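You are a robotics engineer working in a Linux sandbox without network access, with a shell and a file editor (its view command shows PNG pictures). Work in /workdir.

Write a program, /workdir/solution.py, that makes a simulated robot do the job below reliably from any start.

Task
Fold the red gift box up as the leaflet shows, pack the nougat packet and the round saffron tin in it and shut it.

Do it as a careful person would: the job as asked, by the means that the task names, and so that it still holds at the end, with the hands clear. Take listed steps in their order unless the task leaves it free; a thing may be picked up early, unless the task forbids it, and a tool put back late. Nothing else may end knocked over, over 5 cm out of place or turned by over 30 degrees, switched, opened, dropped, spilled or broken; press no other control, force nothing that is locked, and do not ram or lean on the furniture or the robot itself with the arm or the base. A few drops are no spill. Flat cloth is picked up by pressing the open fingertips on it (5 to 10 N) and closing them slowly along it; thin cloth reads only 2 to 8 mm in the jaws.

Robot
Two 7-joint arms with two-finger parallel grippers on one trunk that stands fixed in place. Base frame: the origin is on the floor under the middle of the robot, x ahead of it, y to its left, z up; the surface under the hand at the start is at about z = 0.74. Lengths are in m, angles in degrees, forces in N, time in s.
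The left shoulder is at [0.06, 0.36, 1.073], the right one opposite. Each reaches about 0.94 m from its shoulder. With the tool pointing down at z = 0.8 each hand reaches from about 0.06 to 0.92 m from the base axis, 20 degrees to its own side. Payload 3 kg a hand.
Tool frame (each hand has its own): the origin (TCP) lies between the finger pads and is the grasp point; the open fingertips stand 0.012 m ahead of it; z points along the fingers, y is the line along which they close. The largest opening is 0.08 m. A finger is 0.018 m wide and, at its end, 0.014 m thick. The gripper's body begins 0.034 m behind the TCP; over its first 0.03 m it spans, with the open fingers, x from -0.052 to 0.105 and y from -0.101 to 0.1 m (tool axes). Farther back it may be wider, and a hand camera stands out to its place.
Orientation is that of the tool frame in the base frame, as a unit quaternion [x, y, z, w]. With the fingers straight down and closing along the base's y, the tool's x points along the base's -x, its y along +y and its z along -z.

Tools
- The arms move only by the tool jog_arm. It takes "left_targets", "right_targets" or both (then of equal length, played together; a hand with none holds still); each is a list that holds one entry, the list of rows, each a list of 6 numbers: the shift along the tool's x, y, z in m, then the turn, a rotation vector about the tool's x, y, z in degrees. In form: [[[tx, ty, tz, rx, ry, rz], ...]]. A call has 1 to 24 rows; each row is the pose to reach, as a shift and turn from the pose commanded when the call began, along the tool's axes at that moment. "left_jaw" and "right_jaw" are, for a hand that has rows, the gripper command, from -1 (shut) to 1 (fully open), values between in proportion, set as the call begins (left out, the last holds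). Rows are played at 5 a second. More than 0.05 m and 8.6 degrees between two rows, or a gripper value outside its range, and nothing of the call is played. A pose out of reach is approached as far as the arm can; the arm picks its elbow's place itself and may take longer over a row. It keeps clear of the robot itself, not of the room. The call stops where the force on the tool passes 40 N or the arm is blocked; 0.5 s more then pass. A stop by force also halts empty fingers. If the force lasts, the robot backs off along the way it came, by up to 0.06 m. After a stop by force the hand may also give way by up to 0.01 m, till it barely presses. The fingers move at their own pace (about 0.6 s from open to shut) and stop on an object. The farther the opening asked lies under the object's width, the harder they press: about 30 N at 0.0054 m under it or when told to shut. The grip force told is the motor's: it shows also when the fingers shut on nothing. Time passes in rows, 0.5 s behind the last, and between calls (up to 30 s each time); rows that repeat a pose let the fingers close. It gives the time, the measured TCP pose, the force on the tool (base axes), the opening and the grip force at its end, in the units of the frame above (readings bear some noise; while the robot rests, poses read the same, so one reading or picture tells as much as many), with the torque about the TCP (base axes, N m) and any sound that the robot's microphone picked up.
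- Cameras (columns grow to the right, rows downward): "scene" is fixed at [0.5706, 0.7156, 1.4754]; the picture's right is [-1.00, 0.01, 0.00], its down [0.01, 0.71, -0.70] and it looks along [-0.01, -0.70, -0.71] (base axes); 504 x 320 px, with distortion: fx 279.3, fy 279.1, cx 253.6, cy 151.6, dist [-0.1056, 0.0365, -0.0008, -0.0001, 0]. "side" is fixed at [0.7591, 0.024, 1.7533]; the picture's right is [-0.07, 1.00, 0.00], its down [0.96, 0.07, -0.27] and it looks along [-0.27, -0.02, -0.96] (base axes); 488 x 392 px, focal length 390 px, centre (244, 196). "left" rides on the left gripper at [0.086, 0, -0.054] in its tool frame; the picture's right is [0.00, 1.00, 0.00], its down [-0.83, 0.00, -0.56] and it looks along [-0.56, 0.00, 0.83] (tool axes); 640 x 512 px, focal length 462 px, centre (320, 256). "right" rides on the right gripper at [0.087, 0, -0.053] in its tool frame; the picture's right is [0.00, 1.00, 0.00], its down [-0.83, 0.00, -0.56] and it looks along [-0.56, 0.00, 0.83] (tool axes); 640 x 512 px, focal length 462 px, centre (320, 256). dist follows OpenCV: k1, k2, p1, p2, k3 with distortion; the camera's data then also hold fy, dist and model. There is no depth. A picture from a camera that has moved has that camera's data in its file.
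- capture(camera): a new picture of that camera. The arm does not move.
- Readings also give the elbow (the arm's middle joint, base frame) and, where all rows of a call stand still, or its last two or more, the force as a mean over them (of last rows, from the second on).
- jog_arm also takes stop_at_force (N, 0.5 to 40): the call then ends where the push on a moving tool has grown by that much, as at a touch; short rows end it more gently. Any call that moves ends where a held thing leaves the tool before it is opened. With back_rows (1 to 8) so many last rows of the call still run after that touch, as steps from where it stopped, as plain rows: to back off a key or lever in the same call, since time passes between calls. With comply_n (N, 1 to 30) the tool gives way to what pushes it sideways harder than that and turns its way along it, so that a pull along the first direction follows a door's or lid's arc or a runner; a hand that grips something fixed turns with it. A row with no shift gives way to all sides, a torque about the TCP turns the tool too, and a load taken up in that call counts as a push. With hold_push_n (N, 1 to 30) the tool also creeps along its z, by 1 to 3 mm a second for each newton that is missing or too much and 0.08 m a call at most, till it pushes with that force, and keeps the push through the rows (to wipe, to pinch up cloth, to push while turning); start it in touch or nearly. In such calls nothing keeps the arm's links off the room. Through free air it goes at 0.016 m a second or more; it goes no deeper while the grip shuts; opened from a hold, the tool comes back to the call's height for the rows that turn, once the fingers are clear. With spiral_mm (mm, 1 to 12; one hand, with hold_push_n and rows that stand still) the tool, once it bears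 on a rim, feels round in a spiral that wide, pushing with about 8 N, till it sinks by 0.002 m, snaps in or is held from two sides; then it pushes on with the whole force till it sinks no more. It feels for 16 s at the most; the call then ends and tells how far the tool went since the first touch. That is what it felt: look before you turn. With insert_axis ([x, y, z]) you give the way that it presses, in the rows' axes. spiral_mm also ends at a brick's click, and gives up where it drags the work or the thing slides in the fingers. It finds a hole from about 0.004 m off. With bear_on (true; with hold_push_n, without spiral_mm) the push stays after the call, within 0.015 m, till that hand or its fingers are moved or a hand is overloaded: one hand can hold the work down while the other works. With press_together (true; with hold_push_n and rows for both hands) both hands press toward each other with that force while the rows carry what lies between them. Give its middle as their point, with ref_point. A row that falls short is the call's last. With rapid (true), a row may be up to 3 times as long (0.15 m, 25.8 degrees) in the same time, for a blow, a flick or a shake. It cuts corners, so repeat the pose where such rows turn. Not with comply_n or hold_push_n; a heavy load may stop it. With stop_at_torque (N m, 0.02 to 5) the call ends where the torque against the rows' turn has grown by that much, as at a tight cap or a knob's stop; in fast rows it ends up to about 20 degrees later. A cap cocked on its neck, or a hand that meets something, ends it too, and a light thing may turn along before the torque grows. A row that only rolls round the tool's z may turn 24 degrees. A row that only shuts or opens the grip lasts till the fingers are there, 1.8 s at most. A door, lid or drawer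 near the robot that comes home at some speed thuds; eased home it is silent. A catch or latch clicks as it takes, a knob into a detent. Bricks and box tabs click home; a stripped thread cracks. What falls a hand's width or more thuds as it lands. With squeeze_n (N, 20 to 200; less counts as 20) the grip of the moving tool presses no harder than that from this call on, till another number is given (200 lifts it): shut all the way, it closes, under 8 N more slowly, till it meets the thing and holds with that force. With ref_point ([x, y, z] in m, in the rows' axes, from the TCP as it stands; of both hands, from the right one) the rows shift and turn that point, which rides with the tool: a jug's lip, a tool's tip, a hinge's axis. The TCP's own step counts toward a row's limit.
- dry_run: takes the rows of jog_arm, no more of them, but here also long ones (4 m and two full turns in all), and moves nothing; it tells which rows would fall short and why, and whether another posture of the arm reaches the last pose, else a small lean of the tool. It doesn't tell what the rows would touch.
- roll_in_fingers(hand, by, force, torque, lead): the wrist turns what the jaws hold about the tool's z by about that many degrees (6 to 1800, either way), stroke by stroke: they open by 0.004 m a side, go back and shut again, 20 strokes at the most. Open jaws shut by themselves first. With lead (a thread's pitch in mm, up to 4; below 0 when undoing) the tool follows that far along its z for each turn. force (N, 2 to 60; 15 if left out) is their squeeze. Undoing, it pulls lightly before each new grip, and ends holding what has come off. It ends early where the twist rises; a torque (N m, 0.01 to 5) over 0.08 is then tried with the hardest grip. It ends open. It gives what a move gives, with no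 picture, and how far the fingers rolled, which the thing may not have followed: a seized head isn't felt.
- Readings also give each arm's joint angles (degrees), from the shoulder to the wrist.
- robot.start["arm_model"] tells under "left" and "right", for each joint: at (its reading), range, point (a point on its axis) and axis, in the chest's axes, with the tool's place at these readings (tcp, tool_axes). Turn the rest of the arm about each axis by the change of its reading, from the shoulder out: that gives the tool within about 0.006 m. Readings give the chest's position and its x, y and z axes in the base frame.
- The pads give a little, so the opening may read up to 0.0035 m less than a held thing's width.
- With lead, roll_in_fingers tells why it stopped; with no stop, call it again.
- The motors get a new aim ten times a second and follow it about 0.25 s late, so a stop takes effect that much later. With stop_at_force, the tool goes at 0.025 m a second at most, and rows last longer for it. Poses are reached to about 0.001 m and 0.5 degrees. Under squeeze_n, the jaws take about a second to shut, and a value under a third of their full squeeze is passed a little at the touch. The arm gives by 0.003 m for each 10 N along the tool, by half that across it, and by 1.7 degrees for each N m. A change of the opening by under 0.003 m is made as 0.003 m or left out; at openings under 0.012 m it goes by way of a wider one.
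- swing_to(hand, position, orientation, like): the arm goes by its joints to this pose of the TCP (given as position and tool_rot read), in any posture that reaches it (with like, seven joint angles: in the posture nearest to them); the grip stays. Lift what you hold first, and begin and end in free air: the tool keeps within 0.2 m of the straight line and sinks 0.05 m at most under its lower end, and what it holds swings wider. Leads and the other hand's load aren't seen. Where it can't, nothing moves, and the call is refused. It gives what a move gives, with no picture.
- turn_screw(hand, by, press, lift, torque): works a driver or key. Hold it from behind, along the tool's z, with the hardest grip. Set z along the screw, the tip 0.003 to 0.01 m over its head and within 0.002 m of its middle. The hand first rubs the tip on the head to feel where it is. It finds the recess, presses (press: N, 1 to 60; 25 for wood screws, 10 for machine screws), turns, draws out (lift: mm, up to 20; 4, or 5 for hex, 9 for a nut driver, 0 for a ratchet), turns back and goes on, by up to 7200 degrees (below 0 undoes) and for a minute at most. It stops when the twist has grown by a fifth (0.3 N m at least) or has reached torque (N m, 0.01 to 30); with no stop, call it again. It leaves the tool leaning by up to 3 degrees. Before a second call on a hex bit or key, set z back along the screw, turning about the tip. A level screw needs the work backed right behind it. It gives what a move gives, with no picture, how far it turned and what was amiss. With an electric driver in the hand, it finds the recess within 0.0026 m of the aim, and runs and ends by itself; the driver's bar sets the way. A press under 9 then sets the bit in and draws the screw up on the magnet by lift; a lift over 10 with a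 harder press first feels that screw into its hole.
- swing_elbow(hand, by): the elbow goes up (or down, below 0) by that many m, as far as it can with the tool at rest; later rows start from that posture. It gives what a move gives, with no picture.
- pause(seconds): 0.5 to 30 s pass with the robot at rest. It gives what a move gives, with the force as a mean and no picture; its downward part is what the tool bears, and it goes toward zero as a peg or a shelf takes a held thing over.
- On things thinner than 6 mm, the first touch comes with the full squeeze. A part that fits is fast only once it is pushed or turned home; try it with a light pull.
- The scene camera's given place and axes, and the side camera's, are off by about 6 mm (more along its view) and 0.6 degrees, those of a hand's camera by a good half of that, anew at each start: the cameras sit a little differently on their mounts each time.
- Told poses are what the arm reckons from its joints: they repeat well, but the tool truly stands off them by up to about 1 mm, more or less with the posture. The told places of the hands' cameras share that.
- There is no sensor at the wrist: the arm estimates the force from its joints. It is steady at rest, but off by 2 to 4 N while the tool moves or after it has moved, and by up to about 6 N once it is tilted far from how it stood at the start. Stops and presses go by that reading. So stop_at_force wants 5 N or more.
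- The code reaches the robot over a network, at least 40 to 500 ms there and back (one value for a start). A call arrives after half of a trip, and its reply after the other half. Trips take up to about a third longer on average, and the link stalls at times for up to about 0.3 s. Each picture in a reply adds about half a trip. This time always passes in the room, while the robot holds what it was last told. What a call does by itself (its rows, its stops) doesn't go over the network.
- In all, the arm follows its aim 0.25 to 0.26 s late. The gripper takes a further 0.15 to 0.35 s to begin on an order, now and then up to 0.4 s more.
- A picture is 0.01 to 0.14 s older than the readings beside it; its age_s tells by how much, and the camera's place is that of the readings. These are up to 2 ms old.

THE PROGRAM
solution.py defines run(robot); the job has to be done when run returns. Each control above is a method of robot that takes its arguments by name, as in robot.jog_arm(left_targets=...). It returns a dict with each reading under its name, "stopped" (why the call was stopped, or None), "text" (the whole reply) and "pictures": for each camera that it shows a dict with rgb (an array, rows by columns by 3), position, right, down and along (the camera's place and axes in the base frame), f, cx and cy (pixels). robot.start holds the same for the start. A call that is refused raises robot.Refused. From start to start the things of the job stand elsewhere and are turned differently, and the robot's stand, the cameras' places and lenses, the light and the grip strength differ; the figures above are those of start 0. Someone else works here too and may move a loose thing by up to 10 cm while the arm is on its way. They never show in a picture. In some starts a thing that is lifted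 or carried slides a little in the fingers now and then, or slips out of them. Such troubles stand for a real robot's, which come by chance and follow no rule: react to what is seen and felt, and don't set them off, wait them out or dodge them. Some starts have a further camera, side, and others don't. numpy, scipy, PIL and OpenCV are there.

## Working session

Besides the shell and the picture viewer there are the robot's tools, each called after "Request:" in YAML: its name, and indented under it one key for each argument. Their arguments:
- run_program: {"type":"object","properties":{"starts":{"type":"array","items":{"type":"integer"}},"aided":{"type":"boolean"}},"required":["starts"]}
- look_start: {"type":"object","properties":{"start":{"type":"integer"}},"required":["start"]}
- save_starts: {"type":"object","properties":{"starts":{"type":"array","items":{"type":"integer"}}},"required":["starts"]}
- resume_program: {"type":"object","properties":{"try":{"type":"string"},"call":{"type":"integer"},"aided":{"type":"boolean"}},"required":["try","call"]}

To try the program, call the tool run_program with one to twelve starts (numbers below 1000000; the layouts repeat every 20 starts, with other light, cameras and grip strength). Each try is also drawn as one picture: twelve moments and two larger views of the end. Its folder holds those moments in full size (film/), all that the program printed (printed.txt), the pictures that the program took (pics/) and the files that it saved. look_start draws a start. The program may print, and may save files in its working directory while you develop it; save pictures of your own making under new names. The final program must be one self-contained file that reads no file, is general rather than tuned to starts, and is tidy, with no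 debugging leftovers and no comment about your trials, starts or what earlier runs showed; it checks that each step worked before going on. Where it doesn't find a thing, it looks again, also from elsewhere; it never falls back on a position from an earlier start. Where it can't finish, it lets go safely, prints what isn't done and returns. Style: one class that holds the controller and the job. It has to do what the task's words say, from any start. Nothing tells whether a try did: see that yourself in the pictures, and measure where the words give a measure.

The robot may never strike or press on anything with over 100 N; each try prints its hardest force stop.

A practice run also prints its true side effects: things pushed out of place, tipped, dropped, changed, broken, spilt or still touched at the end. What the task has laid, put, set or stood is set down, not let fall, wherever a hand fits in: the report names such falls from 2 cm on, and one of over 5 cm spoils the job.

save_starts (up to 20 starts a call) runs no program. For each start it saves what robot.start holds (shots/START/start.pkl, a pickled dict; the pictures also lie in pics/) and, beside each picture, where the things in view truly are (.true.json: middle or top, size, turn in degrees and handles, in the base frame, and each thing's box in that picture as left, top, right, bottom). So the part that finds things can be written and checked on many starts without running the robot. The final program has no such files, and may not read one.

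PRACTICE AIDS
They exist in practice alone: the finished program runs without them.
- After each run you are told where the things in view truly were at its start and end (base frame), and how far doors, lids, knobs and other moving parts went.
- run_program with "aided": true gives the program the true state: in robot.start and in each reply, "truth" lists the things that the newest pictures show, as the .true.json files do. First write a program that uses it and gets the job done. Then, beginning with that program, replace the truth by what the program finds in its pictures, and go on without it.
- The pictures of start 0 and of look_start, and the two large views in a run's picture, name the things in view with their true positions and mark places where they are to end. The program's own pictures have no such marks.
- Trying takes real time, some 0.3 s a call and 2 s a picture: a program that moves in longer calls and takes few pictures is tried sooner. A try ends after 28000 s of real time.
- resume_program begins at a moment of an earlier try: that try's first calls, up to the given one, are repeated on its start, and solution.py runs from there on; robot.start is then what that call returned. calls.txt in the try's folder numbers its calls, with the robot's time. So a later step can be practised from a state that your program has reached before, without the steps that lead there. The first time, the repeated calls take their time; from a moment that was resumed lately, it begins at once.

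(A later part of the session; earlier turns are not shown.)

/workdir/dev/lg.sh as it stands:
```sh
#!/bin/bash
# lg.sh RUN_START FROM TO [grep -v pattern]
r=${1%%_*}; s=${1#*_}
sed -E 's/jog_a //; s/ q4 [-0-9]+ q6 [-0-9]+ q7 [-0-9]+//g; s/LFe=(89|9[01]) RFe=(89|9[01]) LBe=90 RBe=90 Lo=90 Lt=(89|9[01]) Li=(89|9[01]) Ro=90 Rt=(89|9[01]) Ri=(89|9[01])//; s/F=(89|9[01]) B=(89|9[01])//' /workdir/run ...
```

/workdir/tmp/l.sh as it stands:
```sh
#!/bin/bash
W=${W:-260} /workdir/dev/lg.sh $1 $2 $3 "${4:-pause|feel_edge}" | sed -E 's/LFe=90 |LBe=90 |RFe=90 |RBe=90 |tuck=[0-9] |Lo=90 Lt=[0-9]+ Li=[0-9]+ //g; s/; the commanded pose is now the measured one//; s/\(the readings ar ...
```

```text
truly, at the start (base frame, m): red gift box middle [0.469, 0.129, 0.741], turned -33.0 degrees; nougat packet middle [0.623, -0.387, 0.759], turned -169.0 degrees; red gift box inside top [0.471, 0.132, 0.742], turned -33.0 degrees; round saffron tin middle [0.598, -0.293, 0.758], turned -157.0 degrees; red gift box right lid wing middle [0.648, 0.22, 0.741], turned to 0.0 degrees (shut 90.0, open 0.0); red gift box lid middle [0.563, 0.274, 0.741], turned to 0.0 degrees (shut 90.0, open 0.0); red gift box right back ear middle [0.606, 0.142, 0.741], turned to 0.0 degrees (shut 90.0, open 0.0); red gift box back wall middle [0.516, 0.202, 0.741], turned to -0.0 degrees (shut 90.0, open 0.0); red gift box tuck flap middle [0.608, 0.343, 0.741], turned to -0.0 degrees (shut 90.0, open 0.0); red gift box left lid wing middle [0.479, 0.33, 0.741], turned to 0.0 degrees (shut 90.0, open 0.0); red gift box right outer wall middle [0.567, 0.065, 0.741], turned to -0.0 degrees (shut 90.0, open 0.0); red gift box left back ear middle [0.425, 0.259, 0.741], turned to 0.0 degrees (shut 90.0, open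 0.0); gift board middle [0.611, -0.343, 0.744], turned -165.0 degrees; red gift box right wall top middle [0.595, 0.047, 0.741], turned to 0.0 degrees (shut 90.0, open 0.0); red gift box right inner wall middle [0.623, 0.029, 0.741], turned to 0.0 degrees (shut 90.0, open 0.0); red gift box left outer wall middle [0.371, 0.192, 0.741], turned to -0.0 degrees (shut 90.0, open 0.0)
truly, at the end (base frame, m): red gift box middle [0.486, 0.216, 0.741], turned -92.0 degrees; nougat packet middle [0.492, 0.246, 0.752], turned 179.0 degrees; red gift box inside top [0.49, 0.216, 0.742], turned -92.0 degrees; round saffron tin middle [0.484, 0.188, 0.751], turned -145.0 degrees; red gift box left wall top middle [0.489, 0.3, 0.803], turned to 96.3 degrees (shut 90.0, open 0.0); red gift box right wall top middle [0.484, 0.133, 0.803], turned to 88.7 degrees (shut 90.0, open 0.0); red gift box left lid wing middle [0.489, 0.292, 0.778], turned to 94.2 degrees (shut 90.0, open 0.0); red gift box left front ear middle [0.458, 0.301, 0.771], turned to 89.5 degrees (shut 90.0, open 0.0); red gift box left outer wall middle [0.489, 0.302, 0.772], turned to 89.6 degrees (shut 90.0, open 0.0); red gift box left inner wall middle [0.489, 0.297, 0.772], turned to 83.1 degrees (shut 90.0, open 0.0); red gift box lid middle [0.487, 0.216, 0.801], turned to 91.3 degrees (shut 90.0, open 0.0); red gift box right front ear middle [0.452, 0.134, 0.771], turned to 89.5 degrees (shut 90.0, open 0.0); red gift box right lid wing middle [0.484, 0.14, 0.778], turned to 92.6 degrees (shut 90.0, open 0.0); red gift box left back ear middle [0.52, 0.299, 0.77], turned to 89.5 degrees (shut 90.0, open 0.0); red gift box right outer wall middle [0.484, 0.13, 0.772], turned to 89.6 degrees (shut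 90.0, open 0.0); red gift box right inner wall middle [0.484, 0.136, 0.773], turned to 90.6 degrees (shut 90.0, open 0.0)
truly, parts that move: red gift box right lid wing turns from 90 (shut) to 0 (open) degrees: 0 at the start, 0 to 161.2 on the way, 92.6 at the end; red gift box lid turns from 90 (shut) to 0 (open) degrees: 0 at the start, -27.5 to 91.5 on the way, 91.3 at the end; red gift box right back ear turns from 90 (shut) to 0 (open) degrees: 0 at the start, -22.3 to 154.1 on the way, 89.5 at the end; red gift box back wall turns from 90 (shut) to 0 (open) degrees: -0 at the start, -0 to 149.9 on the way, 90.9 at the end; red gift box tuck flap turns from 90 (shut) to 0 (open) degrees: -0 at the start, -34.2 to 121.4 on the way, 88.3 at the end; red gift box left lid wing turns from 90 (shut) to 0 (open) degrees: 0 at the start, 0 to 160.5 on the way, 94.2 at the end; red gift box right outer wall turns from 90 (shut) to 0 (open) degrees: -0 at the start, -7.5 to 90.5 on the way, 89.6 at the end; red gift box left back ear turns from 90 (shut) to 0 (open) degrees: 0 at the start, -22.3 to 155.6 on the way, 89.5 at the end
Looking again: stopped in row 11 (right hand): the held thing left the tool; the commanded pose is now the measured one
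== 461 t824 end [+1 -1 -0] F=89 B=91 lid=91 tuck=88 LFe=90 RFe=90 LBe=90 RBe=90 Lo=90 Lt=96 Li=83 Ro=90 Rt=89 Ri=91 Lw=94 Rw=93 nou[-29   4  12] rou[29 -2 11]

start 225: the program ran to its end; ended at 886 s after 490 calls; force stops 0; side effects: none; picture: runs/108_start225/film.png
truly, at the start (base frame, m): red gift box middle [0.458, 0.129, 0.741], turned -120.0 degrees; nougat packet middle [0.509, -0.336, 0.759], turned 123.0 degrees; red gift box inside top [0.461, 0.127, 0.742], turned -120.0 degrees; round saffron tin middle [0.586, -0.277, 0.758], turned 135.0 degrees; red gift box left back ear middle [0.586, 0.18, 0.741], turned to 0.0 degrees (shut 90.0, open 0.0); red gift box left lid wing middle [0.659, 0.129, 0.741], turned to 0.0 degrees (shut 90.0, open 0.0); red gift box back wall middle [0.533, 0.085, 0.741], turned to -0.0 degrees (shut 90.0, open 0.0); red gift box lid middle [0.608, 0.043, 0.741], turned to -0.0 degrees (shut 90.0, open 0.0); red gift box left outer wall middle [0.516, 0.23, 0.741], turned to -0.0 degrees (shut 90.0, open 0.0); red gift box left wall top middle [0.533, 0.259, 0.741], turned to 0.0 degrees (shut 90.0, open 0.0); red gift box tuck flap middle [0.68, 0.002, 0.741], turned to -0.0 degrees (shut 90.0, open 0.0); red gift box left inner wall middle [0.549, 0.288, 0.741], turned to 0.0 degrees (shut 90.0, open 0.0); gift board middle [0.544, -0.309, 0.744], turned 127.0 degrees; red gift box right lid wing middle [0.559, -0.045, 0.741], turned to 0.0 degrees (shut 90.0, open 0.0); red gift box right back ear middle [0.478, -0.008, 0.741], turned to 0.0 degrees (shut 90.0, open 0.0); gift box leaflet middle [0.881, 0.085, 0.873], turned -101.0 degrees
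truly, at the end (base frame, m): red gift box middle [0.484, 0.214, 0.741], turned -93.0 degrees; nougat packet middle [0.491, 0.244, 0.752], turned 178.0 degrees; red gift box inside top [0.488, 0.213, 0.742], turned -93.0 degrees; round saffron tin middle [0.48, 0.186, 0.751], turned 133.0 degrees; red gift box left wall top middle [0.488, 0.297, 0.803], turned to 96.1 degrees (shut 90.0, open 0.0); red gift box right wall top middle [0.48, 0.13, 0.803], turned to 92.7 degrees (shut 90.0, open 0.0); red gift box left lid wing middle [0.488, 0.29, 0.778], turned to 93.0 degrees (shut 90.0, open 0.0); red gift box left front ear middle [0.456, 0.299, 0.771], turned to 89.5 degrees (shut 90.0, open 0.0); red gift box left outer wall middle [0.488, 0.3, 0.772], turned to 89.6 degrees (shut 90.0, open 0.0); red gift box left inner wall middle [0.488, 0.294, 0.772], turned to 83.2 degrees (shut 90.0, open 0.0); red gift box lid middle [0.484, 0.214, 0.801], turned to 91.4 degrees (shut 90.0, open 0.0); red gift box right front ear middle [0.448, 0.132, 0.771], turned to 89.5 degrees (shut 90.0, open 0.0); red gift box left back ear middle [0.519, 0.296, 0.77], turned to 89.5 degrees (shut 90.0, open 0.0); red gift box right lid wing middle [0.48, 0.137, 0.778], turned to 91.5 degrees (shut 90.0, open 0.0); red gift box right outer wall middle [0.48, 0.128, 0.772], turned to 89.6 degrees (shut 90.0, open 0.0); red gift box right inner wall middle [0.48, 0.133, 0.772], turned to 86.6 degrees (shut 90.0, open 0.0)
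truly, parts that move: red gift box left back ear turns from 90 (shut) to 0 (open) degrees: 0 at the start, -24.1 to 156.9 on the way, 89.5 at the end; red gift box left lid wing turns from 90 (shut) to 0 (open) degrees: 0 at the start, 0 to 161.4 on the way, 93 at the end; red gift box back wall turns from 90 (shut) to 0 (open) degrees: -0 at the start, -0 to 150.6 on the way, 90.7 at the end; red gift box lid turns from 90 (shut) to 0 (open) degrees: -0 at the start, -26.2 to 91.5 on the way, 91.4 at the end; red gift box left outer wall turns from 90 (shut) to 0 (open) degrees: -0 at the start, -0.5 to 90.5 on the way, 89.6 at the end; red gift box left wall top turns from 90 (shut) to 0 (open) degrees: 0 at the start, -0.3 to 96.9 on the way, 96.1 at the end; red gift box tuck flap turns from 90 (shut) to 0 (open) degrees: -0 at the start, -34.5 to 121.2 on the way, 88.2 at the end; red gift box left inner wall turns from 90 (shut) to 0 (open) degrees: 0 at the start, 0 to 141.5 on the way, 83.2 at the end
== 490 t886 end [+1 -0 -0] F=89 B=91 lid=91 tuck=88 LFe=90 RFe=90 LBe=90 RBe=90 Lo=90 Lt=96 Li=83 Ro=90 Rt=93 Ri=87 Lw=93 Rw=92 nou[-30   5  12] rou[29 -3 11]

start 226: the program ran to its end; ended at 891 s after 497 calls; force stops 0; side effects: none; picture: runs/108_start226/film.png
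truly, at the start (base frame, m): red gift box middle [0.495, 0.1, 0.741], turned -81.0 degrees; nougat packet middle [0.489, -0.337, 0.759], turned -150.0 degrees; red gift box inside top [0.499, 0.101, 0.742], turned -81.0 degrees; round saffron tin middle [0.435, -0.257, 0.758], turned -138.0 degrees; red gift box left outer wall middle [0.476, 0.215, 0.741], turned to -0.0 degrees (shut 90.0, open 0.0); red gift box left back ear middle [0.561, 0.221, 0.741], turned to 0.0 degrees (shut 90.0, open 0.0); red gift box back wall middle [0.581, 0.114, 0.741], turned to -0.0 degrees (shut 90.0, open 0.0); red gift box left wall top middle [0.47, 0.248, 0.741], turned to 0.0 degrees (shut 90.0, open 0.0); red gift box left front ear middle [0.393, 0.193, 0.741], turned to -0.0 degrees (shut 90.0, open 0.0); red gift box front wall middle [0.409, 0.086, 0.741], turned to 0.0 degrees (shut 90.0, open 0.0); red gift box left inner wall middle [0.465, 0.281, 0.741], turned to 0.0 degrees (shut 90.0, open 0.0); red gift box left lid wing middle [0.65, 0.228, 0.741], turned to 0.0 degrees (shut 90.0, open 0.0); red gift box lid middle [0.665, 0.128, 0.741], turned to -0.0 degrees (shut 90.0, open 0.0); red gift box right back ear middle [0.597, 0.007, 0.741], turned to 0.0 degrees (shut 90.0, open 0.0); red gift box right outer wall middle [0.514, -0.015, 0.741], turned to -0.0 degrees (shut 90.0, open 0.0); red gift box right front ear middle [0.428, -0.021, 0.741], turned to -0.0 degrees (shut 90.0, open 0.0)
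truly, at the end (base frame, m): red gift box middle [0.544, 0.215, 0.741], turned -90.0 degrees; nougat packet middle [0.537, 0.247, 0.752], turned -177.0 degrees; red gift box inside top [0.548, 0.215, 0.742], turned -90.0 degrees; round saffron tin middle [0.529, 0.188, 0.751], turned -138.0 degrees; red gift box tuck flap middle [0.48, 0.215, 0.852], turned to 54.5 degrees (shut 90.0, open 0.0); red gift box right lid wing middle [0.539, 0.14, 0.814], turned to 96.2 degrees (shut 90.0, open 0.0); red gift box left lid wing middle [0.538, 0.292, 0.814], turned to 91.6 degrees (shut 90.0, open 0.0); red gift box right wall top middle [0.544, 0.131, 0.803], turned to 88.8 degrees (shut 90.0, open 0.0); red gift box left wall top middle [0.543, 0.299, 0.803], turned to 89.3 degrees (shut 90.0, open 0.0); red gift box lid middle [0.552, 0.215, 0.833], turned to 56.0 degrees (shut 90.0, open 0.0); red gift box right front ear middle [0.513, 0.131, 0.77], turned to 89.5 degrees (shut 90.0, open 0.0); red gift box left front ear middle [0.512, 0.299, 0.77], turned to 89.5 degrees (shut 90.0, open 0.0); red gift box right outer wall middle [0.544, 0.129, 0.772], turned to 89.6 degrees (shut 90.0, open 0.0); red gift box right inner wall middle [0.544, 0.134, 0.773], turned to 90.6 degrees (shut 90.0, open 0.0); red gift box left outer wall middle [0.543, 0.301, 0.772], turned to 89.6 degrees (shut 90.0, open 0.0); red gift box left inner wall middle [0.543, 0.296, 0.773], turned to 90.0 degrees (shut 90.0, open 0.0)
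truly, parts that move: red gift box left outer wall turns from 90 (shut) to 0 (open) degrees: -0 at the start, -0.5 to 90.5 on the way, 89.6 at the end; red gift box left back ear turns from 90 (shut) to 0 (open) degrees: 0 at the start, -23.4 to 155.1 on the way, 89.5 at the end; red gift box back wall turns from 90 (shut) to 0 (open) degrees: -0 at the start, -0 to 150.3 on the way, 91.3 at the end; red gift box left wall top turns from 90 (shut) to 0 (open) degrees: 0 at the start, -0.4 to 89.5 on the way, 89.3 at the end; red gift box left front ear turns from 90 (shut) to 0 (open) degrees: -0 at the start, -21.8 to 159.8 on the way, 89.5 at the end; red gift box front wall turns from 90 (shut) to 0 (open) degrees: 0 at the start, 0 to 147 on the way, 90.9 at the end; red gift box left inner wall turns from 90 (shut) to 0 (open) degrees: 0 at the start, 0 to 140.5 on the way, 90 at the end; red gift box left lid wing turns from 90 (shut) to 0 (open) degrees: 0 at the start, 0 to 172 on the way, 91.6 at the end
TROUBLE shut_box the lid does not stay shut
== 497 t891 end [+2 -0 -0] F=91 B=91 lid=56 tuck=54 LFe=90 RFe=90 LBe=90 RBe=90 Lo=90 Lt=89 Li=90 Ro=90 Rt=89 Ri=91 Lw=92 Rw=96 nou[-30  -7  12] rou[ 29 -15  11]

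start 227: the program ran to its end; ended at 940 s after 440 calls; force stops 0; side effects: none; picture: runs/108_start227/film.png
truly, at the start (base frame, m): red gift box middle [0.511, 0.16, 0.741], turned -30.0 degrees; nougat packet middle [0.658, -0.121, 0.759], turned -120.0 degrees; red gift box inside top [0.513, 0.163, 0.742], turned -30.0 degrees; round saffron tin middle [0.571, -0.079, 0.758], turned -108.0 degrees; red gift box back wall middle [0.555, 0.235, 0.741], turned to -0.0 degrees (shut 90.0, open 0.0); red gift box left back ear middle [0.46, 0.288, 0.741], turned to 0.0 degrees (shut 90.0, open 0.0); red gift box left outer wall middle [0.41, 0.218, 0.741], turned to -0.0 degrees (shut 90.0, open 0.0); red gift box lid middle [0.597, 0.31, 0.741], turned to 0.0 degrees (shut 90.0, open 0.0); red gift box left lid wing middle [0.511, 0.361, 0.741], turned to 0.0 degrees (shut 90.0, open 0.0); red gift box left wall top middle [0.381, 0.235, 0.741], turned to -0.0 degrees (shut 90.0, open 0.0); gift board middle [0.618, -0.102, 0.744], turned -116.0 degrees; red gift box right back ear middle [0.647, 0.18, 0.741], turned to 0.0 degrees (shut 90.0, open 0.0); red gift box front wall middle [0.468, 0.085, 0.741], turned to 0.0 degrees (shut 90.0, open 0.0); red gift box left inner wall middle [0.352, 0.251, 0.741], turned to -0.0 degrees (shut 90.0, open 0.0); red gift box right outer wall middle [0.612, 0.101, 0.741], turned to -0.0 degrees (shut 90.0, open 0.0); red gift box left front ear middle [0.375, 0.14, 0.741], turned to -0.0 degrees (shut 90.0, open 0.0)
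truly, at the end (base frame, m): red gift box middle [0.482, 0.218, 0.741], turned -92.0 degrees; nougat packet middle [0.489, 0.244, 0.752], turned 179.0 degrees; red gift box inside top [0.486, 0.217, 0.742], turned -92.0 degrees; round saffron tin middle [0.481, 0.188, 0.751], turned -109.0 degrees; red gift box left wall top middle [0.485, 0.301, 0.803], turned to 92.5 degrees (shut 90.0, open 0.0); red gift box right wall top middle [0.479, 0.134, 0.803], turned to 89.5 degrees (shut 90.0, open 0.0); red gift box left lid wing middle [0.485, 0.293, 0.778], turned to 95.7 degrees (shut 90.0, open 0.0); red gift box left outer wall middle [0.485, 0.303, 0.772], turned to 89.6 degrees (shut 90.0, open 0.0); red gift box left front ear middle [0.453, 0.302, 0.771], turned to 89.5 degrees (shut 90.0, open 0.0); red gift box left inner wall middle [0.485, 0.298, 0.772], turned to 86.9 degrees (shut 90.0, open 0.0); red gift box lid middle [0.482, 0.218, 0.801], turned to 91.4 degrees (shut 90.0, open 0.0); red gift box right front ear middle [0.447, 0.135, 0.771], turned to 89.5 degrees (shut 90.0, open 0.0); red gift box left back ear middle [0.516, 0.3, 0.77], turned to 89.5 degrees (shut 90.0, open 0.0); red gift box right lid wing middle [0.479, 0.142, 0.778], turned to 94.6 degrees (shut 90.0, open 0.0); red gift box right outer wall middle [0.479, 0.132, 0.772], turned to 89.6 degrees (shut 90.0, open 0.0); red gift box right inner wall middle [0.479, 0.137, 0.773], turned to 89.8 degrees (shut 90.0, open 0.0)
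truly, parts that move: red gift box back wall turns from 90 (shut) to 0 (open) degrees: -0 at the start, -0 to 150.6 on the way, 90.8 at the end; red gift box left back ear turns from 90 (shut) to 0 (open) degrees: 0 at the start, -24.2 to 155.9 on the way, 89.5 at the end; red gift box left outer wall turns from 90 (shut) to 0 (open) degrees: -0 at the start, -0.6 to 90.5 on the way, 89.6 at the end; red gift box lid turns from 90 (shut) to 0 (open) degrees: 0 at the start, -19.1 to 91.4 on the way, 91.4 at the end; red gift box left lid wing turns from 90 (shut) to 0 (open) degrees: 0 at the start, 0 to 161.8 on the way, 95.7 at the end; red gift box left wall top turns from 90 (shut) to 0 (open) degrees: -0 at the start, -0.4 to 93.1 on the way, 92.5 at the end; red gift box right back ear turns from 90 (shut) to 0 (open) degrees: 0 at the start, -24.2 to 155.8 on the way, 89.5 at the end; red gift box front wall turns from 90 (shut) to 0 (open) degrees: 0 at the start, 0 to 146.2 on the way, 89.4 at the end
== 440 t940 end [+1 -1 +0] F=89 B=91 lid=91 tuck=88 LFe=90 RFe=90 LBe=90 RBe=90 Lo=90 Lt=92 Li=87 Ro=90 Rt=90 Ri=90 Lw=96 Rw=95 nou[-25   5  12] rou[31  0 11]

start 228: the program ran to its end; ended at 943 s after 498 calls; force stops 0; side effects: none; picture: runs/108_start228/film.png
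truly, at the start (base frame, m): red gift box middle [0.465, 0.233, 0.741], turned -112.0 degrees; nougat packet middle [0.464, -0.085, 0.759], turned 62.0 degrees; red gift box inside top [0.469, 0.231, 0.742], turned -112.0 degrees; round saffron tin middle [0.552, -0.125, 0.758], turned 74.0 degrees; gift board middle [0.505, -0.103, 0.744], turned 66.0 degrees; red gift box left front ear middle [0.426, 0.365, 0.741], turned to -0.0 degrees (shut 90.0, open 0.0); red gift box front wall middle [0.384, 0.265, 0.741], turned to 0.0 degrees (shut 90.0, open 0.0); red gift box left outer wall middle [0.509, 0.341, 0.741], turned to -0.0 degrees (shut 90.0, open 0.0); red gift box left wall top middle [0.521, 0.372, 0.741], turned to 0.0 degrees (shut 90.0, open 0.0); red gift box left inner wall middle [0.533, 0.403, 0.741], turned to 0.0 degrees (shut 90.0, open 0.0); red gift box right lid wing middle [0.589, 0.074, 0.741], turned to 0.0 degrees (shut 90.0, open 0.0); red gift box left back ear middle [0.584, 0.301, 0.741], turned to 0.0 degrees (shut 90.0, open 0.0); red gift box back wall middle [0.546, 0.2, 0.741], turned to -0.0 degrees (shut 90.0, open 0.0); red gift box right front ear middle [0.345, 0.164, 0.741], turned to -0.0 degrees (shut 90.0, open 0.0); red gift box right outer wall middle [0.421, 0.124, 0.741], turned to -0.0 degrees (shut 90.0, open 0.0); red gift box right back ear middle [0.504, 0.101, 0.741], turned to 0.0 degrees (shut 90.0, open 0.0)
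truly, at the end (base frame, m): red gift box middle [0.483, 0.22, 0.741], turned -91.0 degrees; nougat packet middle [0.486, 0.245, 0.752], turned 1.0 degrees; red gift box inside top [0.487, 0.219, 0.742], turned -91.0 degrees; round saffron tin middle [0.481, 0.19, 0.751], turned 73.0 degrees; red gift box left wall top middle [0.485, 0.303, 0.803], turned to 93.4 degrees (shut 90.0, open 0.0); red gift box right wall top middle [0.481, 0.136, 0.803], turned to 93.6 degrees (shut 90.0, open 0.0); red gift box left lid wing middle [0.485, 0.295, 0.778], turned to 95.5 degrees (shut 90.0, open 0.0); red gift box left outer wall middle [0.485, 0.306, 0.772], turned to 89.6 degrees (shut 90.0, open 0.0); red gift box left front ear middle [0.454, 0.304, 0.771], turned to 89.5 degrees (shut 90.0, open 0.0); red gift box left inner wall middle [0.485, 0.3, 0.772], turned to 86.0 degrees (shut 90.0, open 0.0); red gift box lid middle [0.484, 0.22, 0.801], turned to 91.4 degrees (shut 90.0, open 0.0); red gift box right front ear middle [0.45, 0.137, 0.771], turned to 89.5 degrees (shut 90.0, open 0.0); red gift box right lid wing middle [0.482, 0.143, 0.778], turned to 93.5 degrees (shut 90.0, open 0.0); red gift box left back ear middle [0.516, 0.302, 0.77], turned to 89.5 degrees (shut 90.0, open 0.0); red gift box right outer wall middle [0.481, 0.134, 0.772], turned to 89.6 degrees (shut 90.0, open 0.0); red gift box right inner wall middle [0.482, 0.139, 0.772], turned to 85.7 degrees (shut 90.0, open 0.0)
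truly, parts that move: red gift box left front ear turns from 90 (shut) to 0 (open) degrees: -0 at the start, -23.7 to 162.9 on the way, 89.5 at the end; red gift box front wall turns from 90 (shut) to 0 (open) degrees: 0 at the start, 0 to 147.7 on the way, 89.4 at the end; red gift box left outer wall turns from 90 (shut) to 0 (open) degrees: -0 at the start, -0.4 to 90.4 on the way, 89.6 at the end; red gift box left wall top turns from 90 (shut) to 0 (open) degrees: 0 at the start, -0.4 to 94.4 on the way, 93.4 at the end; red gift box left inner wall turns from 90 (shut) to 0 (open) degrees: 0 at the start, -0.1 to 140.1 on the way, 86 at the end; red gift box right lid wing turns from 90 (shut) to 0 (open) degrees: 0 at the start, 0 to 165.9 on the way, 93.5 at the end; red gift box left back ear turns from 90 (shut) to 0 (open) degrees: 0 at the start, -22.1 to 155 on the way, 89.5 at the end; red gift box back wall turns from 90 (shut) to 0 (open) degrees: -0 at the start, -0 to 149.9 on the way, 90.7 at the end
== 498 t943 end [+1 -1 +0] F=89 B=91 lid=91 tuck=88 LFe=90 RFe=90 LBe=90 RBe=90 Lo=90 Lt=93 Li=86 Ro=90 Rt=94 Ri=86 Lw=96 Rw=94 nou[-24   1  12] rou[31 -3 11]

start 230: the program ran to its end; ended at 912 s after 491 calls; force stops 1, the hardest at 40 N; side effects: none; picture: runs/108_start230/film.png
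truly, at the start (base frame, m): red gift box middle [0.566, 0.224, 0.741], turned -49.0 degrees; nougat packet middle [0.608, -0.235, 0.759], turned -154.0 degrees; red gift box inside top [0.569, 0.227, 0.742], turned -49.0 degrees; round saffron tin middle [0.558, -0.151, 0.758], turned -142.0 degrees; gift board middle [0.585, -0.196, 0.744], turned -150.0 degrees; red gift box left front ear middle [0.431, 0.25, 0.741], turned to -0.0 degrees (shut 90.0, open 0.0); red gift box left outer wall middle [0.49, 0.313, 0.741], turned to -0.0 degrees (shut 90.0, open 0.0); red gift box left wall top middle [0.468, 0.338, 0.741], turned to 0.0 degrees (shut 90.0, open 0.0); red gift box left inner wall middle [0.446, 0.363, 0.741], turned to 0.0 degrees (shut 90.0, open 0.0); red gift box front wall middle [0.501, 0.167, 0.741], turned to 0.0 degrees (shut 90.0, open 0.0); red gift box left back ear middle [0.56, 0.362, 0.741], turned to 0.0 degrees (shut 90.0, open 0.0); red gift box back wall middle [0.632, 0.281, 0.741], turned to -0.0 degrees (shut 90.0, open 0.0); red gift box left lid wing middle [0.632, 0.414, 0.741], turned to 0.0 degrees (shut 90.0, open 0.0); red gift box right front ear middle [0.573, 0.087, 0.741], turned to -0.0 degrees (shut 90.0, open 0.0); red gift box right outer wall middle [0.643, 0.136, 0.741], turned to -0.0 degrees (shut 90.0, open 0.0); red gift box lid middle [0.697, 0.337, 0.741], turned to 0.0 degrees (shut 90.0, open 0.0)
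truly, at the end (base frame, m): red gift box middle [0.484, 0.212, 0.741], turned -93.0 degrees; nougat packet middle [0.49, 0.243, 0.752], turned 177.0 degrees; red gift box inside top [0.488, 0.211, 0.742], turned -93.0 degrees; round saffron tin middle [0.481, 0.183, 0.751], turned -145.0 degrees; red gift box left wall top middle [0.488, 0.295, 0.803], turned to 96.3 degrees (shut 90.0, open 0.0); red gift box right wall top middle [0.48, 0.128, 0.803], turned to 91.7 degrees (shut 90.0, open 0.0); red gift box left lid wing middle [0.487, 0.287, 0.778], turned to 95.2 degrees (shut 90.0, open 0.0); red gift box left front ear middle [0.456, 0.297, 0.771], turned to 89.5 degrees (shut 90.0, open 0.0); red gift box left outer wall middle [0.488, 0.297, 0.772], turned to 89.6 degrees (shut 90.0, open 0.0); red gift box lid middle [0.484, 0.212, 0.801], turned to 91.4 degrees (shut 90.0, open 0.0); red gift box left inner wall middle [0.488, 0.292, 0.772], turned to 83.0 degrees (shut 90.0, open 0.0); red gift box right front ear middle [0.448, 0.13, 0.771], turned to 89.5 degrees (shut 90.0, open 0.0); red gift box right lid wing middle [0.48, 0.135, 0.778], turned to 92.1 degrees (shut 90.0, open 0.0); red gift box left back ear middle [0.518, 0.294, 0.77], turned to 89.5 degrees (shut 90.0, open 0.0); red gift box right outer wall middle [0.48, 0.126, 0.772], turned to 89.6 degrees (shut 90.0, open 0.0); red gift box right inner wall middle [0.48, 0.131, 0.772], turned to 87.6 degrees (shut 90.0, open 0.0)
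truly, parts that move: red gift box left front ear turns from 90 (shut) to 0 (open) degrees: -0 at the start, -20.1 to 165.1 on the way, 89.5 at the end; red gift box left outer wall turns from 90 (shut) to 0 (open) degrees: -0 at the start, -0.6 to 90.5 on the way, 89.6 at the end; red gift box left wall top turns from 90 (shut) to 0 (open) degrees: 0 at the start, -0.4 to 96.9 on the way, 96.3 at the end; red gift box left inner wall turns from 90 (shut) to 0 (open) degrees: 0 at the start, 0 to 126.6 on the way, 83 at the end; red gift box front wall turns from 90 (shut) to 0 (open) degrees: 0 at the start, 0 to 146.4 on the way, 89.4 at the end; red gift box left back ear turns from 90 (shut) to 0 (open) degrees: 0 at the start, -23.4 to 155.7 on the way, 89.5 at the end; red gift box back wall turns from 90 (shut) to 0 (open) degrees: -0 at the start, -0 to 150.3 on the way, 90.8 at the end; red gift box left lid wing turns from 90 (shut) to 0 (open) degrees: 0 at the start, 0 to 162.3 on the way, 95.2 at the end
STOP 293 ['click_tabs:922', 'fold_side_wall:954', 'insist:326'] stopped in row 8 (left hand): the force on the tool passed its limit at 40 N (the readings
== 491 t911 end [+0 +0 -0] F=89 B=91 lid=91 tuck=88 LFe=90 RFe=90 LBe=90 RBe=90 Lo=90 Lt=96 Li=83 Ro=90 Rt=92 Ri=88 Lw=95 Rw=92 nou[-31   5  12] rou[29 -1 11]

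start 231: the program ran to its end; ended at 804 s after 475 calls; force stops 1, the hardest at 40 N; side effects: none; picture: runs/108_start231/film.png
truly, at the start (base frame, m): red gift box middle [0.454, 0.089, 0.741], turned -99.0 degrees; nougat packet middle [0.375, -0.197, 0.759], turned 15.0 degrees; red gift box inside top [0.458, 0.089, 0.742], turned -99.0 degrees; round saffron tin middle [0.407, -0.289, 0.758], turned 27.0 degrees; red gift box left outer wall middle [0.472, 0.205, 0.741], turned to -0.0 degrees (shut 90.0, open 0.0); gift board middle [0.39, -0.24, 0.744], turned 19.0 degrees; red gift box left wall top middle [0.477, 0.238, 0.741], turned to 0.0 degrees (shut 90.0, open 0.0); red gift box left inner wall middle [0.482, 0.27, 0.741], turned to 0.0 degrees (shut 90.0, open 0.0); red gift box left back ear middle [0.555, 0.183, 0.741], turned to 0.0 degrees (shut 90.0, open 0.0); red gift box left front ear middle [0.387, 0.209, 0.741], turned to -0.0 degrees (shut 90.0, open 0.0); red gift box back wall middle [0.54, 0.076, 0.741], turned to -0.0 degrees (shut 90.0, open 0.0); red gift box front wall middle [0.369, 0.103, 0.741], turned to 0.0 degrees (shut 90.0, open 0.0); red gift box left lid wing middle [0.642, 0.162, 0.741], turned to 0.0 degrees (shut 90.0, open 0.0); red gift box right inner wall middle [0.426, -0.092, 0.741], turned to 0.0 degrees (shut 90.0, open 0.0); red gift box lid middle [0.625, 0.063, 0.741], turned to 0.0 degrees (shut 90.0, open 0.0); red gift box right wall top middle [0.431, -0.059, 0.741], turned to 0.0 degrees (shut 90.0, open 0.0)
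truly, at the end (base frame, m): red gift box middle [0.482, 0.212, 0.741], turned -92.0 degrees; nougat packet middle [0.488, 0.241, 0.752], turned 1.0 degrees; red gift box inside top [0.486, 0.212, 0.742], turned -92.0 degrees; round saffron tin middle [0.479, 0.185, 0.751], turned 26.0 degrees; red gift box left wall top middle [0.485, 0.296, 0.803], turned to 89.0 degrees (shut 90.0, open 0.0); red gift box right wall top middle [0.48, 0.129, 0.803], turned to 89.0 degrees (shut 90.0, open 0.0); red gift box left lid wing middle [0.485, 0.289, 0.778], turned to 93.0 degrees (shut 90.0, open 0.0); red gift box left outer wall middle [0.485, 0.298, 0.772], turned to 89.6 degrees (shut 90.0, open 0.0); red gift box left inner wall middle [0.485, 0.293, 0.773], turned to 90.3 degrees (shut 90.0, open 0.0); red gift box left front ear middle [0.453, 0.297, 0.771], turned to 89.7 degrees (shut 90.0, open 0.0); red gift box lid middle [0.483, 0.212, 0.801], turned to 91.4 degrees (shut 90.0, open 0.0); red gift box right front ear middle [0.448, 0.13, 0.771], turned to 89.5 degrees (shut 90.0, open 0.0); red gift box left back ear middle [0.516, 0.295, 0.77], turned to 89.5 degrees (shut 90.0, open 0.0); red gift box right lid wing middle [0.48, 0.137, 0.778], turned to 94.6 degrees (shut 90.0, open 0.0); red gift box right outer wall middle [0.48, 0.126, 0.772], turned to 89.6 degrees (shut 90.0, open 0.0); red gift box right inner wall middle [0.48, 0.132, 0.773], turned to 90.3 degrees (shut 90.0, open 0.0)
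truly, parts that move: red gift box left outer wall turns from 90 (shut) to 0 (open) degrees: -0 at the start, -0.6 to 90.5 on the way, 89.6 at the end; red gift box left wall top turns from 90 (shut) to 0 (open) degrees: 0 at the start, -0.4 to 90.7 on the way, 89 at the end; red gift box left inner wall turns from 90 (shut) to 0 (open) degrees: 0 at the start, 0 to 139.8 on the way, 90.3 at the end; red gift box left back ear turns from 90 (shut) to 0 (open) degrees: 0 at the start, -24.1 to 155.4 on the way, 89.5 at the end; red gift box left front ear turns from 90 (shut) to 0 (open) degrees: -0 at the start, -19.2 to 169 on the way, 89.7 at the end; red gift box back wall turns from 90 (shut) to 0 (open) degrees: -0 at the start, -0 to 150.5 on the way, 90.7 at the end; red gift box front wall turns from 90 (shut) to 0 (open) degrees: 0 at the start, 0 to 146.1 on the way, 89.4 at the end; red gift box left lid wing turns from 90 (shut) to 0 (open) degrees: 0 at the start, 0 to 163.8 on the way, 93 at the end
STOP 38 ['drag_blank:590', 'fetch_blank:613', 'begin_box:1241'] stopped in row 8 (right hand): the force on the tool passed its limit at 40 N (the reading
== 475 t804 end [+2 -1 -0] F=89 B=91 lid=91 tuck=88 LFe=90 RFe=90 LBe=90 RBe=90 Lo=90 Lt=89 Li=90 Ro=90 Rt=89 Ri=90 Lw=93 Rw=95 nou[-27   4  12] rou[29 -3 11]
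```

```bash
cd /workdir; W=190 tmp/l.sh 108_221 425 480 "pause|feel_edge|press:|rise" | sed -E 's/ Ro=90 Rt=[0-9]+ Ri=[0-9]+//; s/nou\[.*//'
```

```text
#425 fold_wing:1123 l p[-69 51 121] F[0 -3 1] w10 [+1 -1 +0] Lw=160 
#427 fold_wing:1125 l p[-115 46 131] F[1 -2 0] w40 [+1 -1 +0] Lw=94 
#428 fold_wing:1126 l p[-180 19 177] F[0 -2 1] w40
#429 wing_folded:1129 l p[-152 -41 252] F[-1 -1 0] w40 [+1 -1 +0] Lw=94 
#431 bare:457 left shows card 0.00 mat 1.00 edge 0.00
#432 hold_rim:653 l p[-150 -31 137] F[-1 -2 1] w30 [+1 -1 +0] Lw=94 
#433 hold_rim:655 l p[-86 -30 89] F[-1 -2 1] w30
#436 release_front:683 r p[170 -70 130] F[-1 -1 0] w28 [+1 -1 +0] Lw=94 
#437 fold_wing:1117 r p[239 -20 158] F[1 -2 -1] w48 [+1 -1 +0] Lw=94 
#438 swing set_elbow:297 r p[239 -20 157] F[2 -2 -1] w48 [+1 -1 +0 tilt1] Lw=94 
#439 fold_wing:1119 r p[129 108 121] F[0 -3 0] w48 [-0 -1 +0] Lw=94 
#440 fold_wing:1120 r p[70 55 121] F[1 -4 0] w48 [-0 +0 +0 tilt1] lid=-3 Lw=94 Rw=129 
#441 fold_wing:1123 r p[69 41 121] F[1 -3 0] w32 [-0 +0 +0 tilt1] Lw=94 Rw=127 
#442 fold_wing:1123 r p[69 46 120] F[1 -5 1] w21 [-0 +0 +0] Lw=94 Rw=141 
#443 fold_wing:1123 r p[69 52 121] F[0 -3 0] w8 [-0 +0 +0] Lw=94 Rw=164 
#445 fold_wing:1125 r p[114 46 130] F[-1 -1 0] w40 [-0 +0 +0] Lw=94 Rw=96 
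#446 fold_wing:1126 r p[180 19 176] F[0 -2 -2] w40 [-0 +0 +0] Lw=94 Rw=96 
#447 wing_folded:1129 r p[152 -40 252] F[0 -1 1] w40 [-0 +0 +0] Lw=94 Rw=96 
#449 bare:457 right shows card 0.00 mat 1.00 edge 0.00
#450 fold_tuck:1166 r p[10 57 208] F[-1 -1 2] w60 [-1 +1 +1] Lw=94 Rw=96 
#451 fold_tuck:1168 r p[10 57 208] F[0 0 2] w20
#452 fold_tuck:1169 r p[10 57 208] F[-1 -2 2] w2 [-0 +0 +1] Lw=94 Rw=96 
#453 fold_tuck:1172 r p[10 59 199] F[1 -1 6] w2 [-0 +0 +1] F=90 B=88 lid=-10 tuck=49 Lw=94 Rw=96 
#454 fold_tuck:1173 r p[10 61 204] F[-2 0 1] w80 [-1 +0 +1] Lw=94 Rw=96 
#455 fold_tuck:1174 r p[10 90 135] F[1 -1 9] w80 [-1 +1 +1] F=90 B=87 lid=-30 tuck=115 Lw=94 Rw=96 
#457 fold_tuck:1177 r p[9 61 220] F[-1 -1 0] w80 [-1 +1 +1] F=90 B=88 lid=-14 tuck=67 Lw=94 Rw=96 
#458 tuck_folded:1181 r p[10 70 247] F[0 -1 2] w61
#460 tuck_folded:1183 right shows card 1.00 mat 0.00 edge 0.00
#461 close_lid:1201 r p[10 75 242] F[-1 0 2] w48 [-1 +1 +1] lid=-14 tuck=67 Lw=94 Rw=96 
#462 close_lid:1202 r p[10 76 182] F[0 0 8] w45 [-1 +1 +1] lid=-21 tuck=100 Lw=94 Rw=96 
#463 close_lid:1203 r p[10 68 185] F[1 4 12] w31 [-1 +1 +1] lid=-16 tuck=94 Lw=94 Rw=96 
#464 close_lid:1204 r p[10 36 184] F[8 2 31] w30 [-1 +1 +1] tuck=97 Lw=94 Rw=96 
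#465 stop_pressing:662 l p[-117 -31 186] F[-1 -1 0] w30
#466 close_lid:1206 r p[10 -36 99] F[2 -1 3] w30 [-2 +50 -2] lid=60 tuck=68 Lw=94 Rw=96 
#467 close_lid:1207 r p[10 -38 100] F[-1 0 3] w30 [-2 +52 -2] lid=64 tuck=73 Lw=94 Rw=96 
#468 close_lid:1208 r p[9 -47 96] F[-1 0 1] w46 [-3 +59 +0] lid=60 tuck=80 Lw=94 Rw=96 
#469 close_lid:1209 r p[10 -48 77] F[-1 -2 3] w46 [-2 +59 +0] lid=66 tuck=84 Lw=94 Rw=96 
#470 close_lid:1210 r p[10 -49 138] F[-1 0 1] w46 [-2 +59 +0] lid=41 tuck=69 Lw=94 Rw=96 
#471 press_lid_home:1216 r p[10 -36 86] F[-1 -1 3] w18 [-3 +73 +0] lid=58 tuck=68 Lw=94 Rw=96 
#477 clear_hands:1269 l p[-117 -31 186] F[-2 -2 1] w60
#479 clear_hands:1269 r p[9 -36 52] F[0 -1 4] w30 [-3 +78 +1] lid=77 tuck=68 Lw=94 Rw=96 
```

```bash
cd /workdir; W=190 tmp/l.sh 108_226 405 478 "pause|feel_edge|press:|rise" | sed -E 's/ Ro=90 Rt=[0-9]+ Ri=[0-9]+//; s/nou\[.*//'
```

```text
#405 pinch_front:677 r p[45 -57 50] F[-2 -1 1] w2 [+2 -1 -0] 
#406 pinch_front:678 r p[45 -57 50] F[-1 -1 4] w2 [+2 -1 -0] 
#407 fold_wing:1117 l p[-239 -19 156] F[2 1 -2] w48
#408 swing set_elbow:297 l p[-238 -19 156] F[2 2 -2] w48
#409 fold_wing:1119 l p[-128 109 120] F[0 0 -1] w48
#410 fold_wing:1120 l p[-69 55 120] F[1 0 -2] w48 [+2 -0 -0] lid=-3 Lw=127 
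#411 fold_wing:1123 l p[-69 41 121] F[2 2 -2] w32 [+2 -0 -0] Lw=126 
#412 fold_wing:1123 l p[-68 46 120] F[2 2 -2] w21 [+2 -0 -0] Lw=140 
#413 fold_wing:1123 l p[-69 52 120] F[1 4 -2] w5 [+2 -1 -0] Lw=172 
#415 fold_wing:1125 l p[-114 46 130] F[3 3 -1] w40 [+2 -1 -0] Lw=92 
#416 fold_wing:1126 l p[-179 20 176] F[2 2 -1] w40
#417 wing_folded:1129 l p[-152 -40 251] F[1 0 0] w40
#419 bare:457 left shows card 0.00 mat 1.00 edge 0.00
#420 hold_rim:653 l p[-149 -30 135] F[2 1 -2] w30
#421 hold_rim:655 l p[-86 -30 88] F[3 2 -1] w30
#424 release_front:683 r p[169 -70 130] F[1 1 1] w28
#425 fold_wing:1117 r p[239 -19 158] F[-1 1 1] w48
#426 swing set_elbow:297 r p[239 -20 157] F[-1 0 1] w48
#427 fold_wing:1119 r p[129 108 120] F[-1 0 2] w48 [+2 -0 -0] Lw=92 
#428 fold_wing:1120 r p[70 54 120] F[0 0 2] w48 [+2 -1 -0] lid=-3 Lw=92 Rw=133 
#429 fold_wing:1123 r p[68 40 121] F[-2 1 2] w33 [+2 -1 -0] Lw=92 Rw=131 
#430 fold_wing:1123 r p[68 46 121] F[-3 1 2] w21 [+2 -1 -0] Lw=92 Rw=144 
#431 fold_wing:1123 r p[69 51 121] F[-2 2 4] w10 [+2 -1 -0] Lw=92 Rw=164 
#433 fold_wing:1125 r p[115 46 131] F[-2 1 2] w40 [+2 -0 -0] Lw=92 Rw=97 
#434 fold_wing:1126 r p[180 20 177] F[-2 1 0] w40
#435 wing_folded:1129 r p[152 -40 252] F[-1 1 0] w40
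#437 bare:457 right shows card 0.00 mat 1.00 edge 0.00
#438 fold_tuck:1166 r p[10 56 208] F[1 0 0] w60
#439 fold_tuck:1168 r p[10 56 208] F[-1 0 0] w20
#440 fold_tuck:1169 r p[10 56 209] F[0 0 0] w2
#441 fold_tuck:1172 r p[9 59 200] F[2 0 2] w2 [+2 -0 -0] F=90 B=87 lid=-9 tuck=48 Lw=92 Rw=97 
#442 fold_tuck:1173 r p[10 60 204] F[-1 0 -1] w80 [+2 -0 -0] Lw=92 Rw=97 
#443 fold_tuck:1174 r p[9 89 138] F[5 -1 12] w80 [+2 -0 -0] F=90 B=85 lid=-23 tuck=114 Lw=92 Rw=97 
#445 fold_tuck:1177 r p[10 61 221] F[1 0 1] w80 [+2 -0 +1] lid=-8 tuck=67 Lw=92 Rw=97 
#446 tuck_folded:1181 r p[10 70 247] F[0 -1 0] w56
#448 tuck_folded:1183 right shows card 1.00 mat 0.00 edge 0.00
#449 close_lid:1201 r p[10 75 242] F[-1 0 0] w46
#450 close_lid:1202 r p[10 75 180] F[0 0 3] w46 [+2 -0 +1] lid=-10 tuck=99 Lw=92 Rw=97 
#451 close_lid:1203 r p[10 65 178] F[-1 -1 2] w31 [+2 -0 +1] lid=-9 tuck=106 Lw=92 Rw=97 
#452 close_lid:1204 r p[10 31 169] F[1 0 5] w31 [+2 -0 +1] lid=9 tuck=114 Lw=92 Rw=97 
#453 stop_pressing:662 l p[-117 -30 188] F[2 3 -1] w30 [+2 -0 +1] lid=10 tuck=114 Lw=92 Rw=97 
#454 close_lid:1206 r p[10 -34 109] F[3 5 18] w32 [+2 +10 +1 tilt1] lid=59 tuck=104 Lw=92 Rw=96 
#455 close_lid:1207 r p[9 -39 100] F[2 2 -1] w29 >> stopped in row 5 (right hand): the held thing left the tool [+2 +10 +1] lid=71 tuck=70 Lw=92 R
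#456 close_lid:1208 r p[10 -47 97] F[2 1 1] w46 [+3 +4 -2] lid=75 tuck=68 Lw=92 Rw=96 
#457 close_lid:1209 r p[10 -49 79] F[2 -1 4] w46 [+3 +4 -2] lid=87 tuck=61 Lw=92 Rw=96 
#458 close_lid:1210 r p[10 -49 138] F[1 1 1] w46 [+3 +4 -2] lid=53 tuck=61 Lw=92 Rw=96 
#459 press_lid_home:1216 r p[11 -36 86] F[0 0 1] w0 [+2 +18 +1] lid=84 tuck=62 Lw=92 Rw=96 
#462 press_lid_home:1219 r p[10 -36 142] F[0 -1 0] w0 [+2 +19 +1] lid=55 tuck=54 Lw=92 Rw=96 
#464 locate_box:1040 r p[105 -85 147] F[1 1 -1] w0
#466 locate_box:1041 right match 0.70 fit 66 [506.7 215.7 -90.3] [+2 -1 +0] F=9
#467 is_shut:1225 r p[123 -75 192] F[0 1 0] w80 [+2 -1 +0] lid=55 tuck=54 Lw=92 Rw=96 
#469 is_shut:1226 right shows card 0.93 mat 0.00 edge 0.07
#470 press_lid_home:1216 r p[10 -36 87] F[1 0 0] w0 [+2 +17 +0] lid=84 tuck=59 Lw=92 Rw=96 
#474 press_lid_home:1219 r p[11 -35 141] F[0 0 0] w0 [+1 +18 +0] lid=56 tuck=54 Lw=92 Rw=96 
#476 locate_box:1040 r p[105 -85 148] F[0 2 0] w0
#478 locate_box:1041 right match 0.77 fit 66 [525.9 216.1 -90.1] [+1 -1 +0] F=9
```

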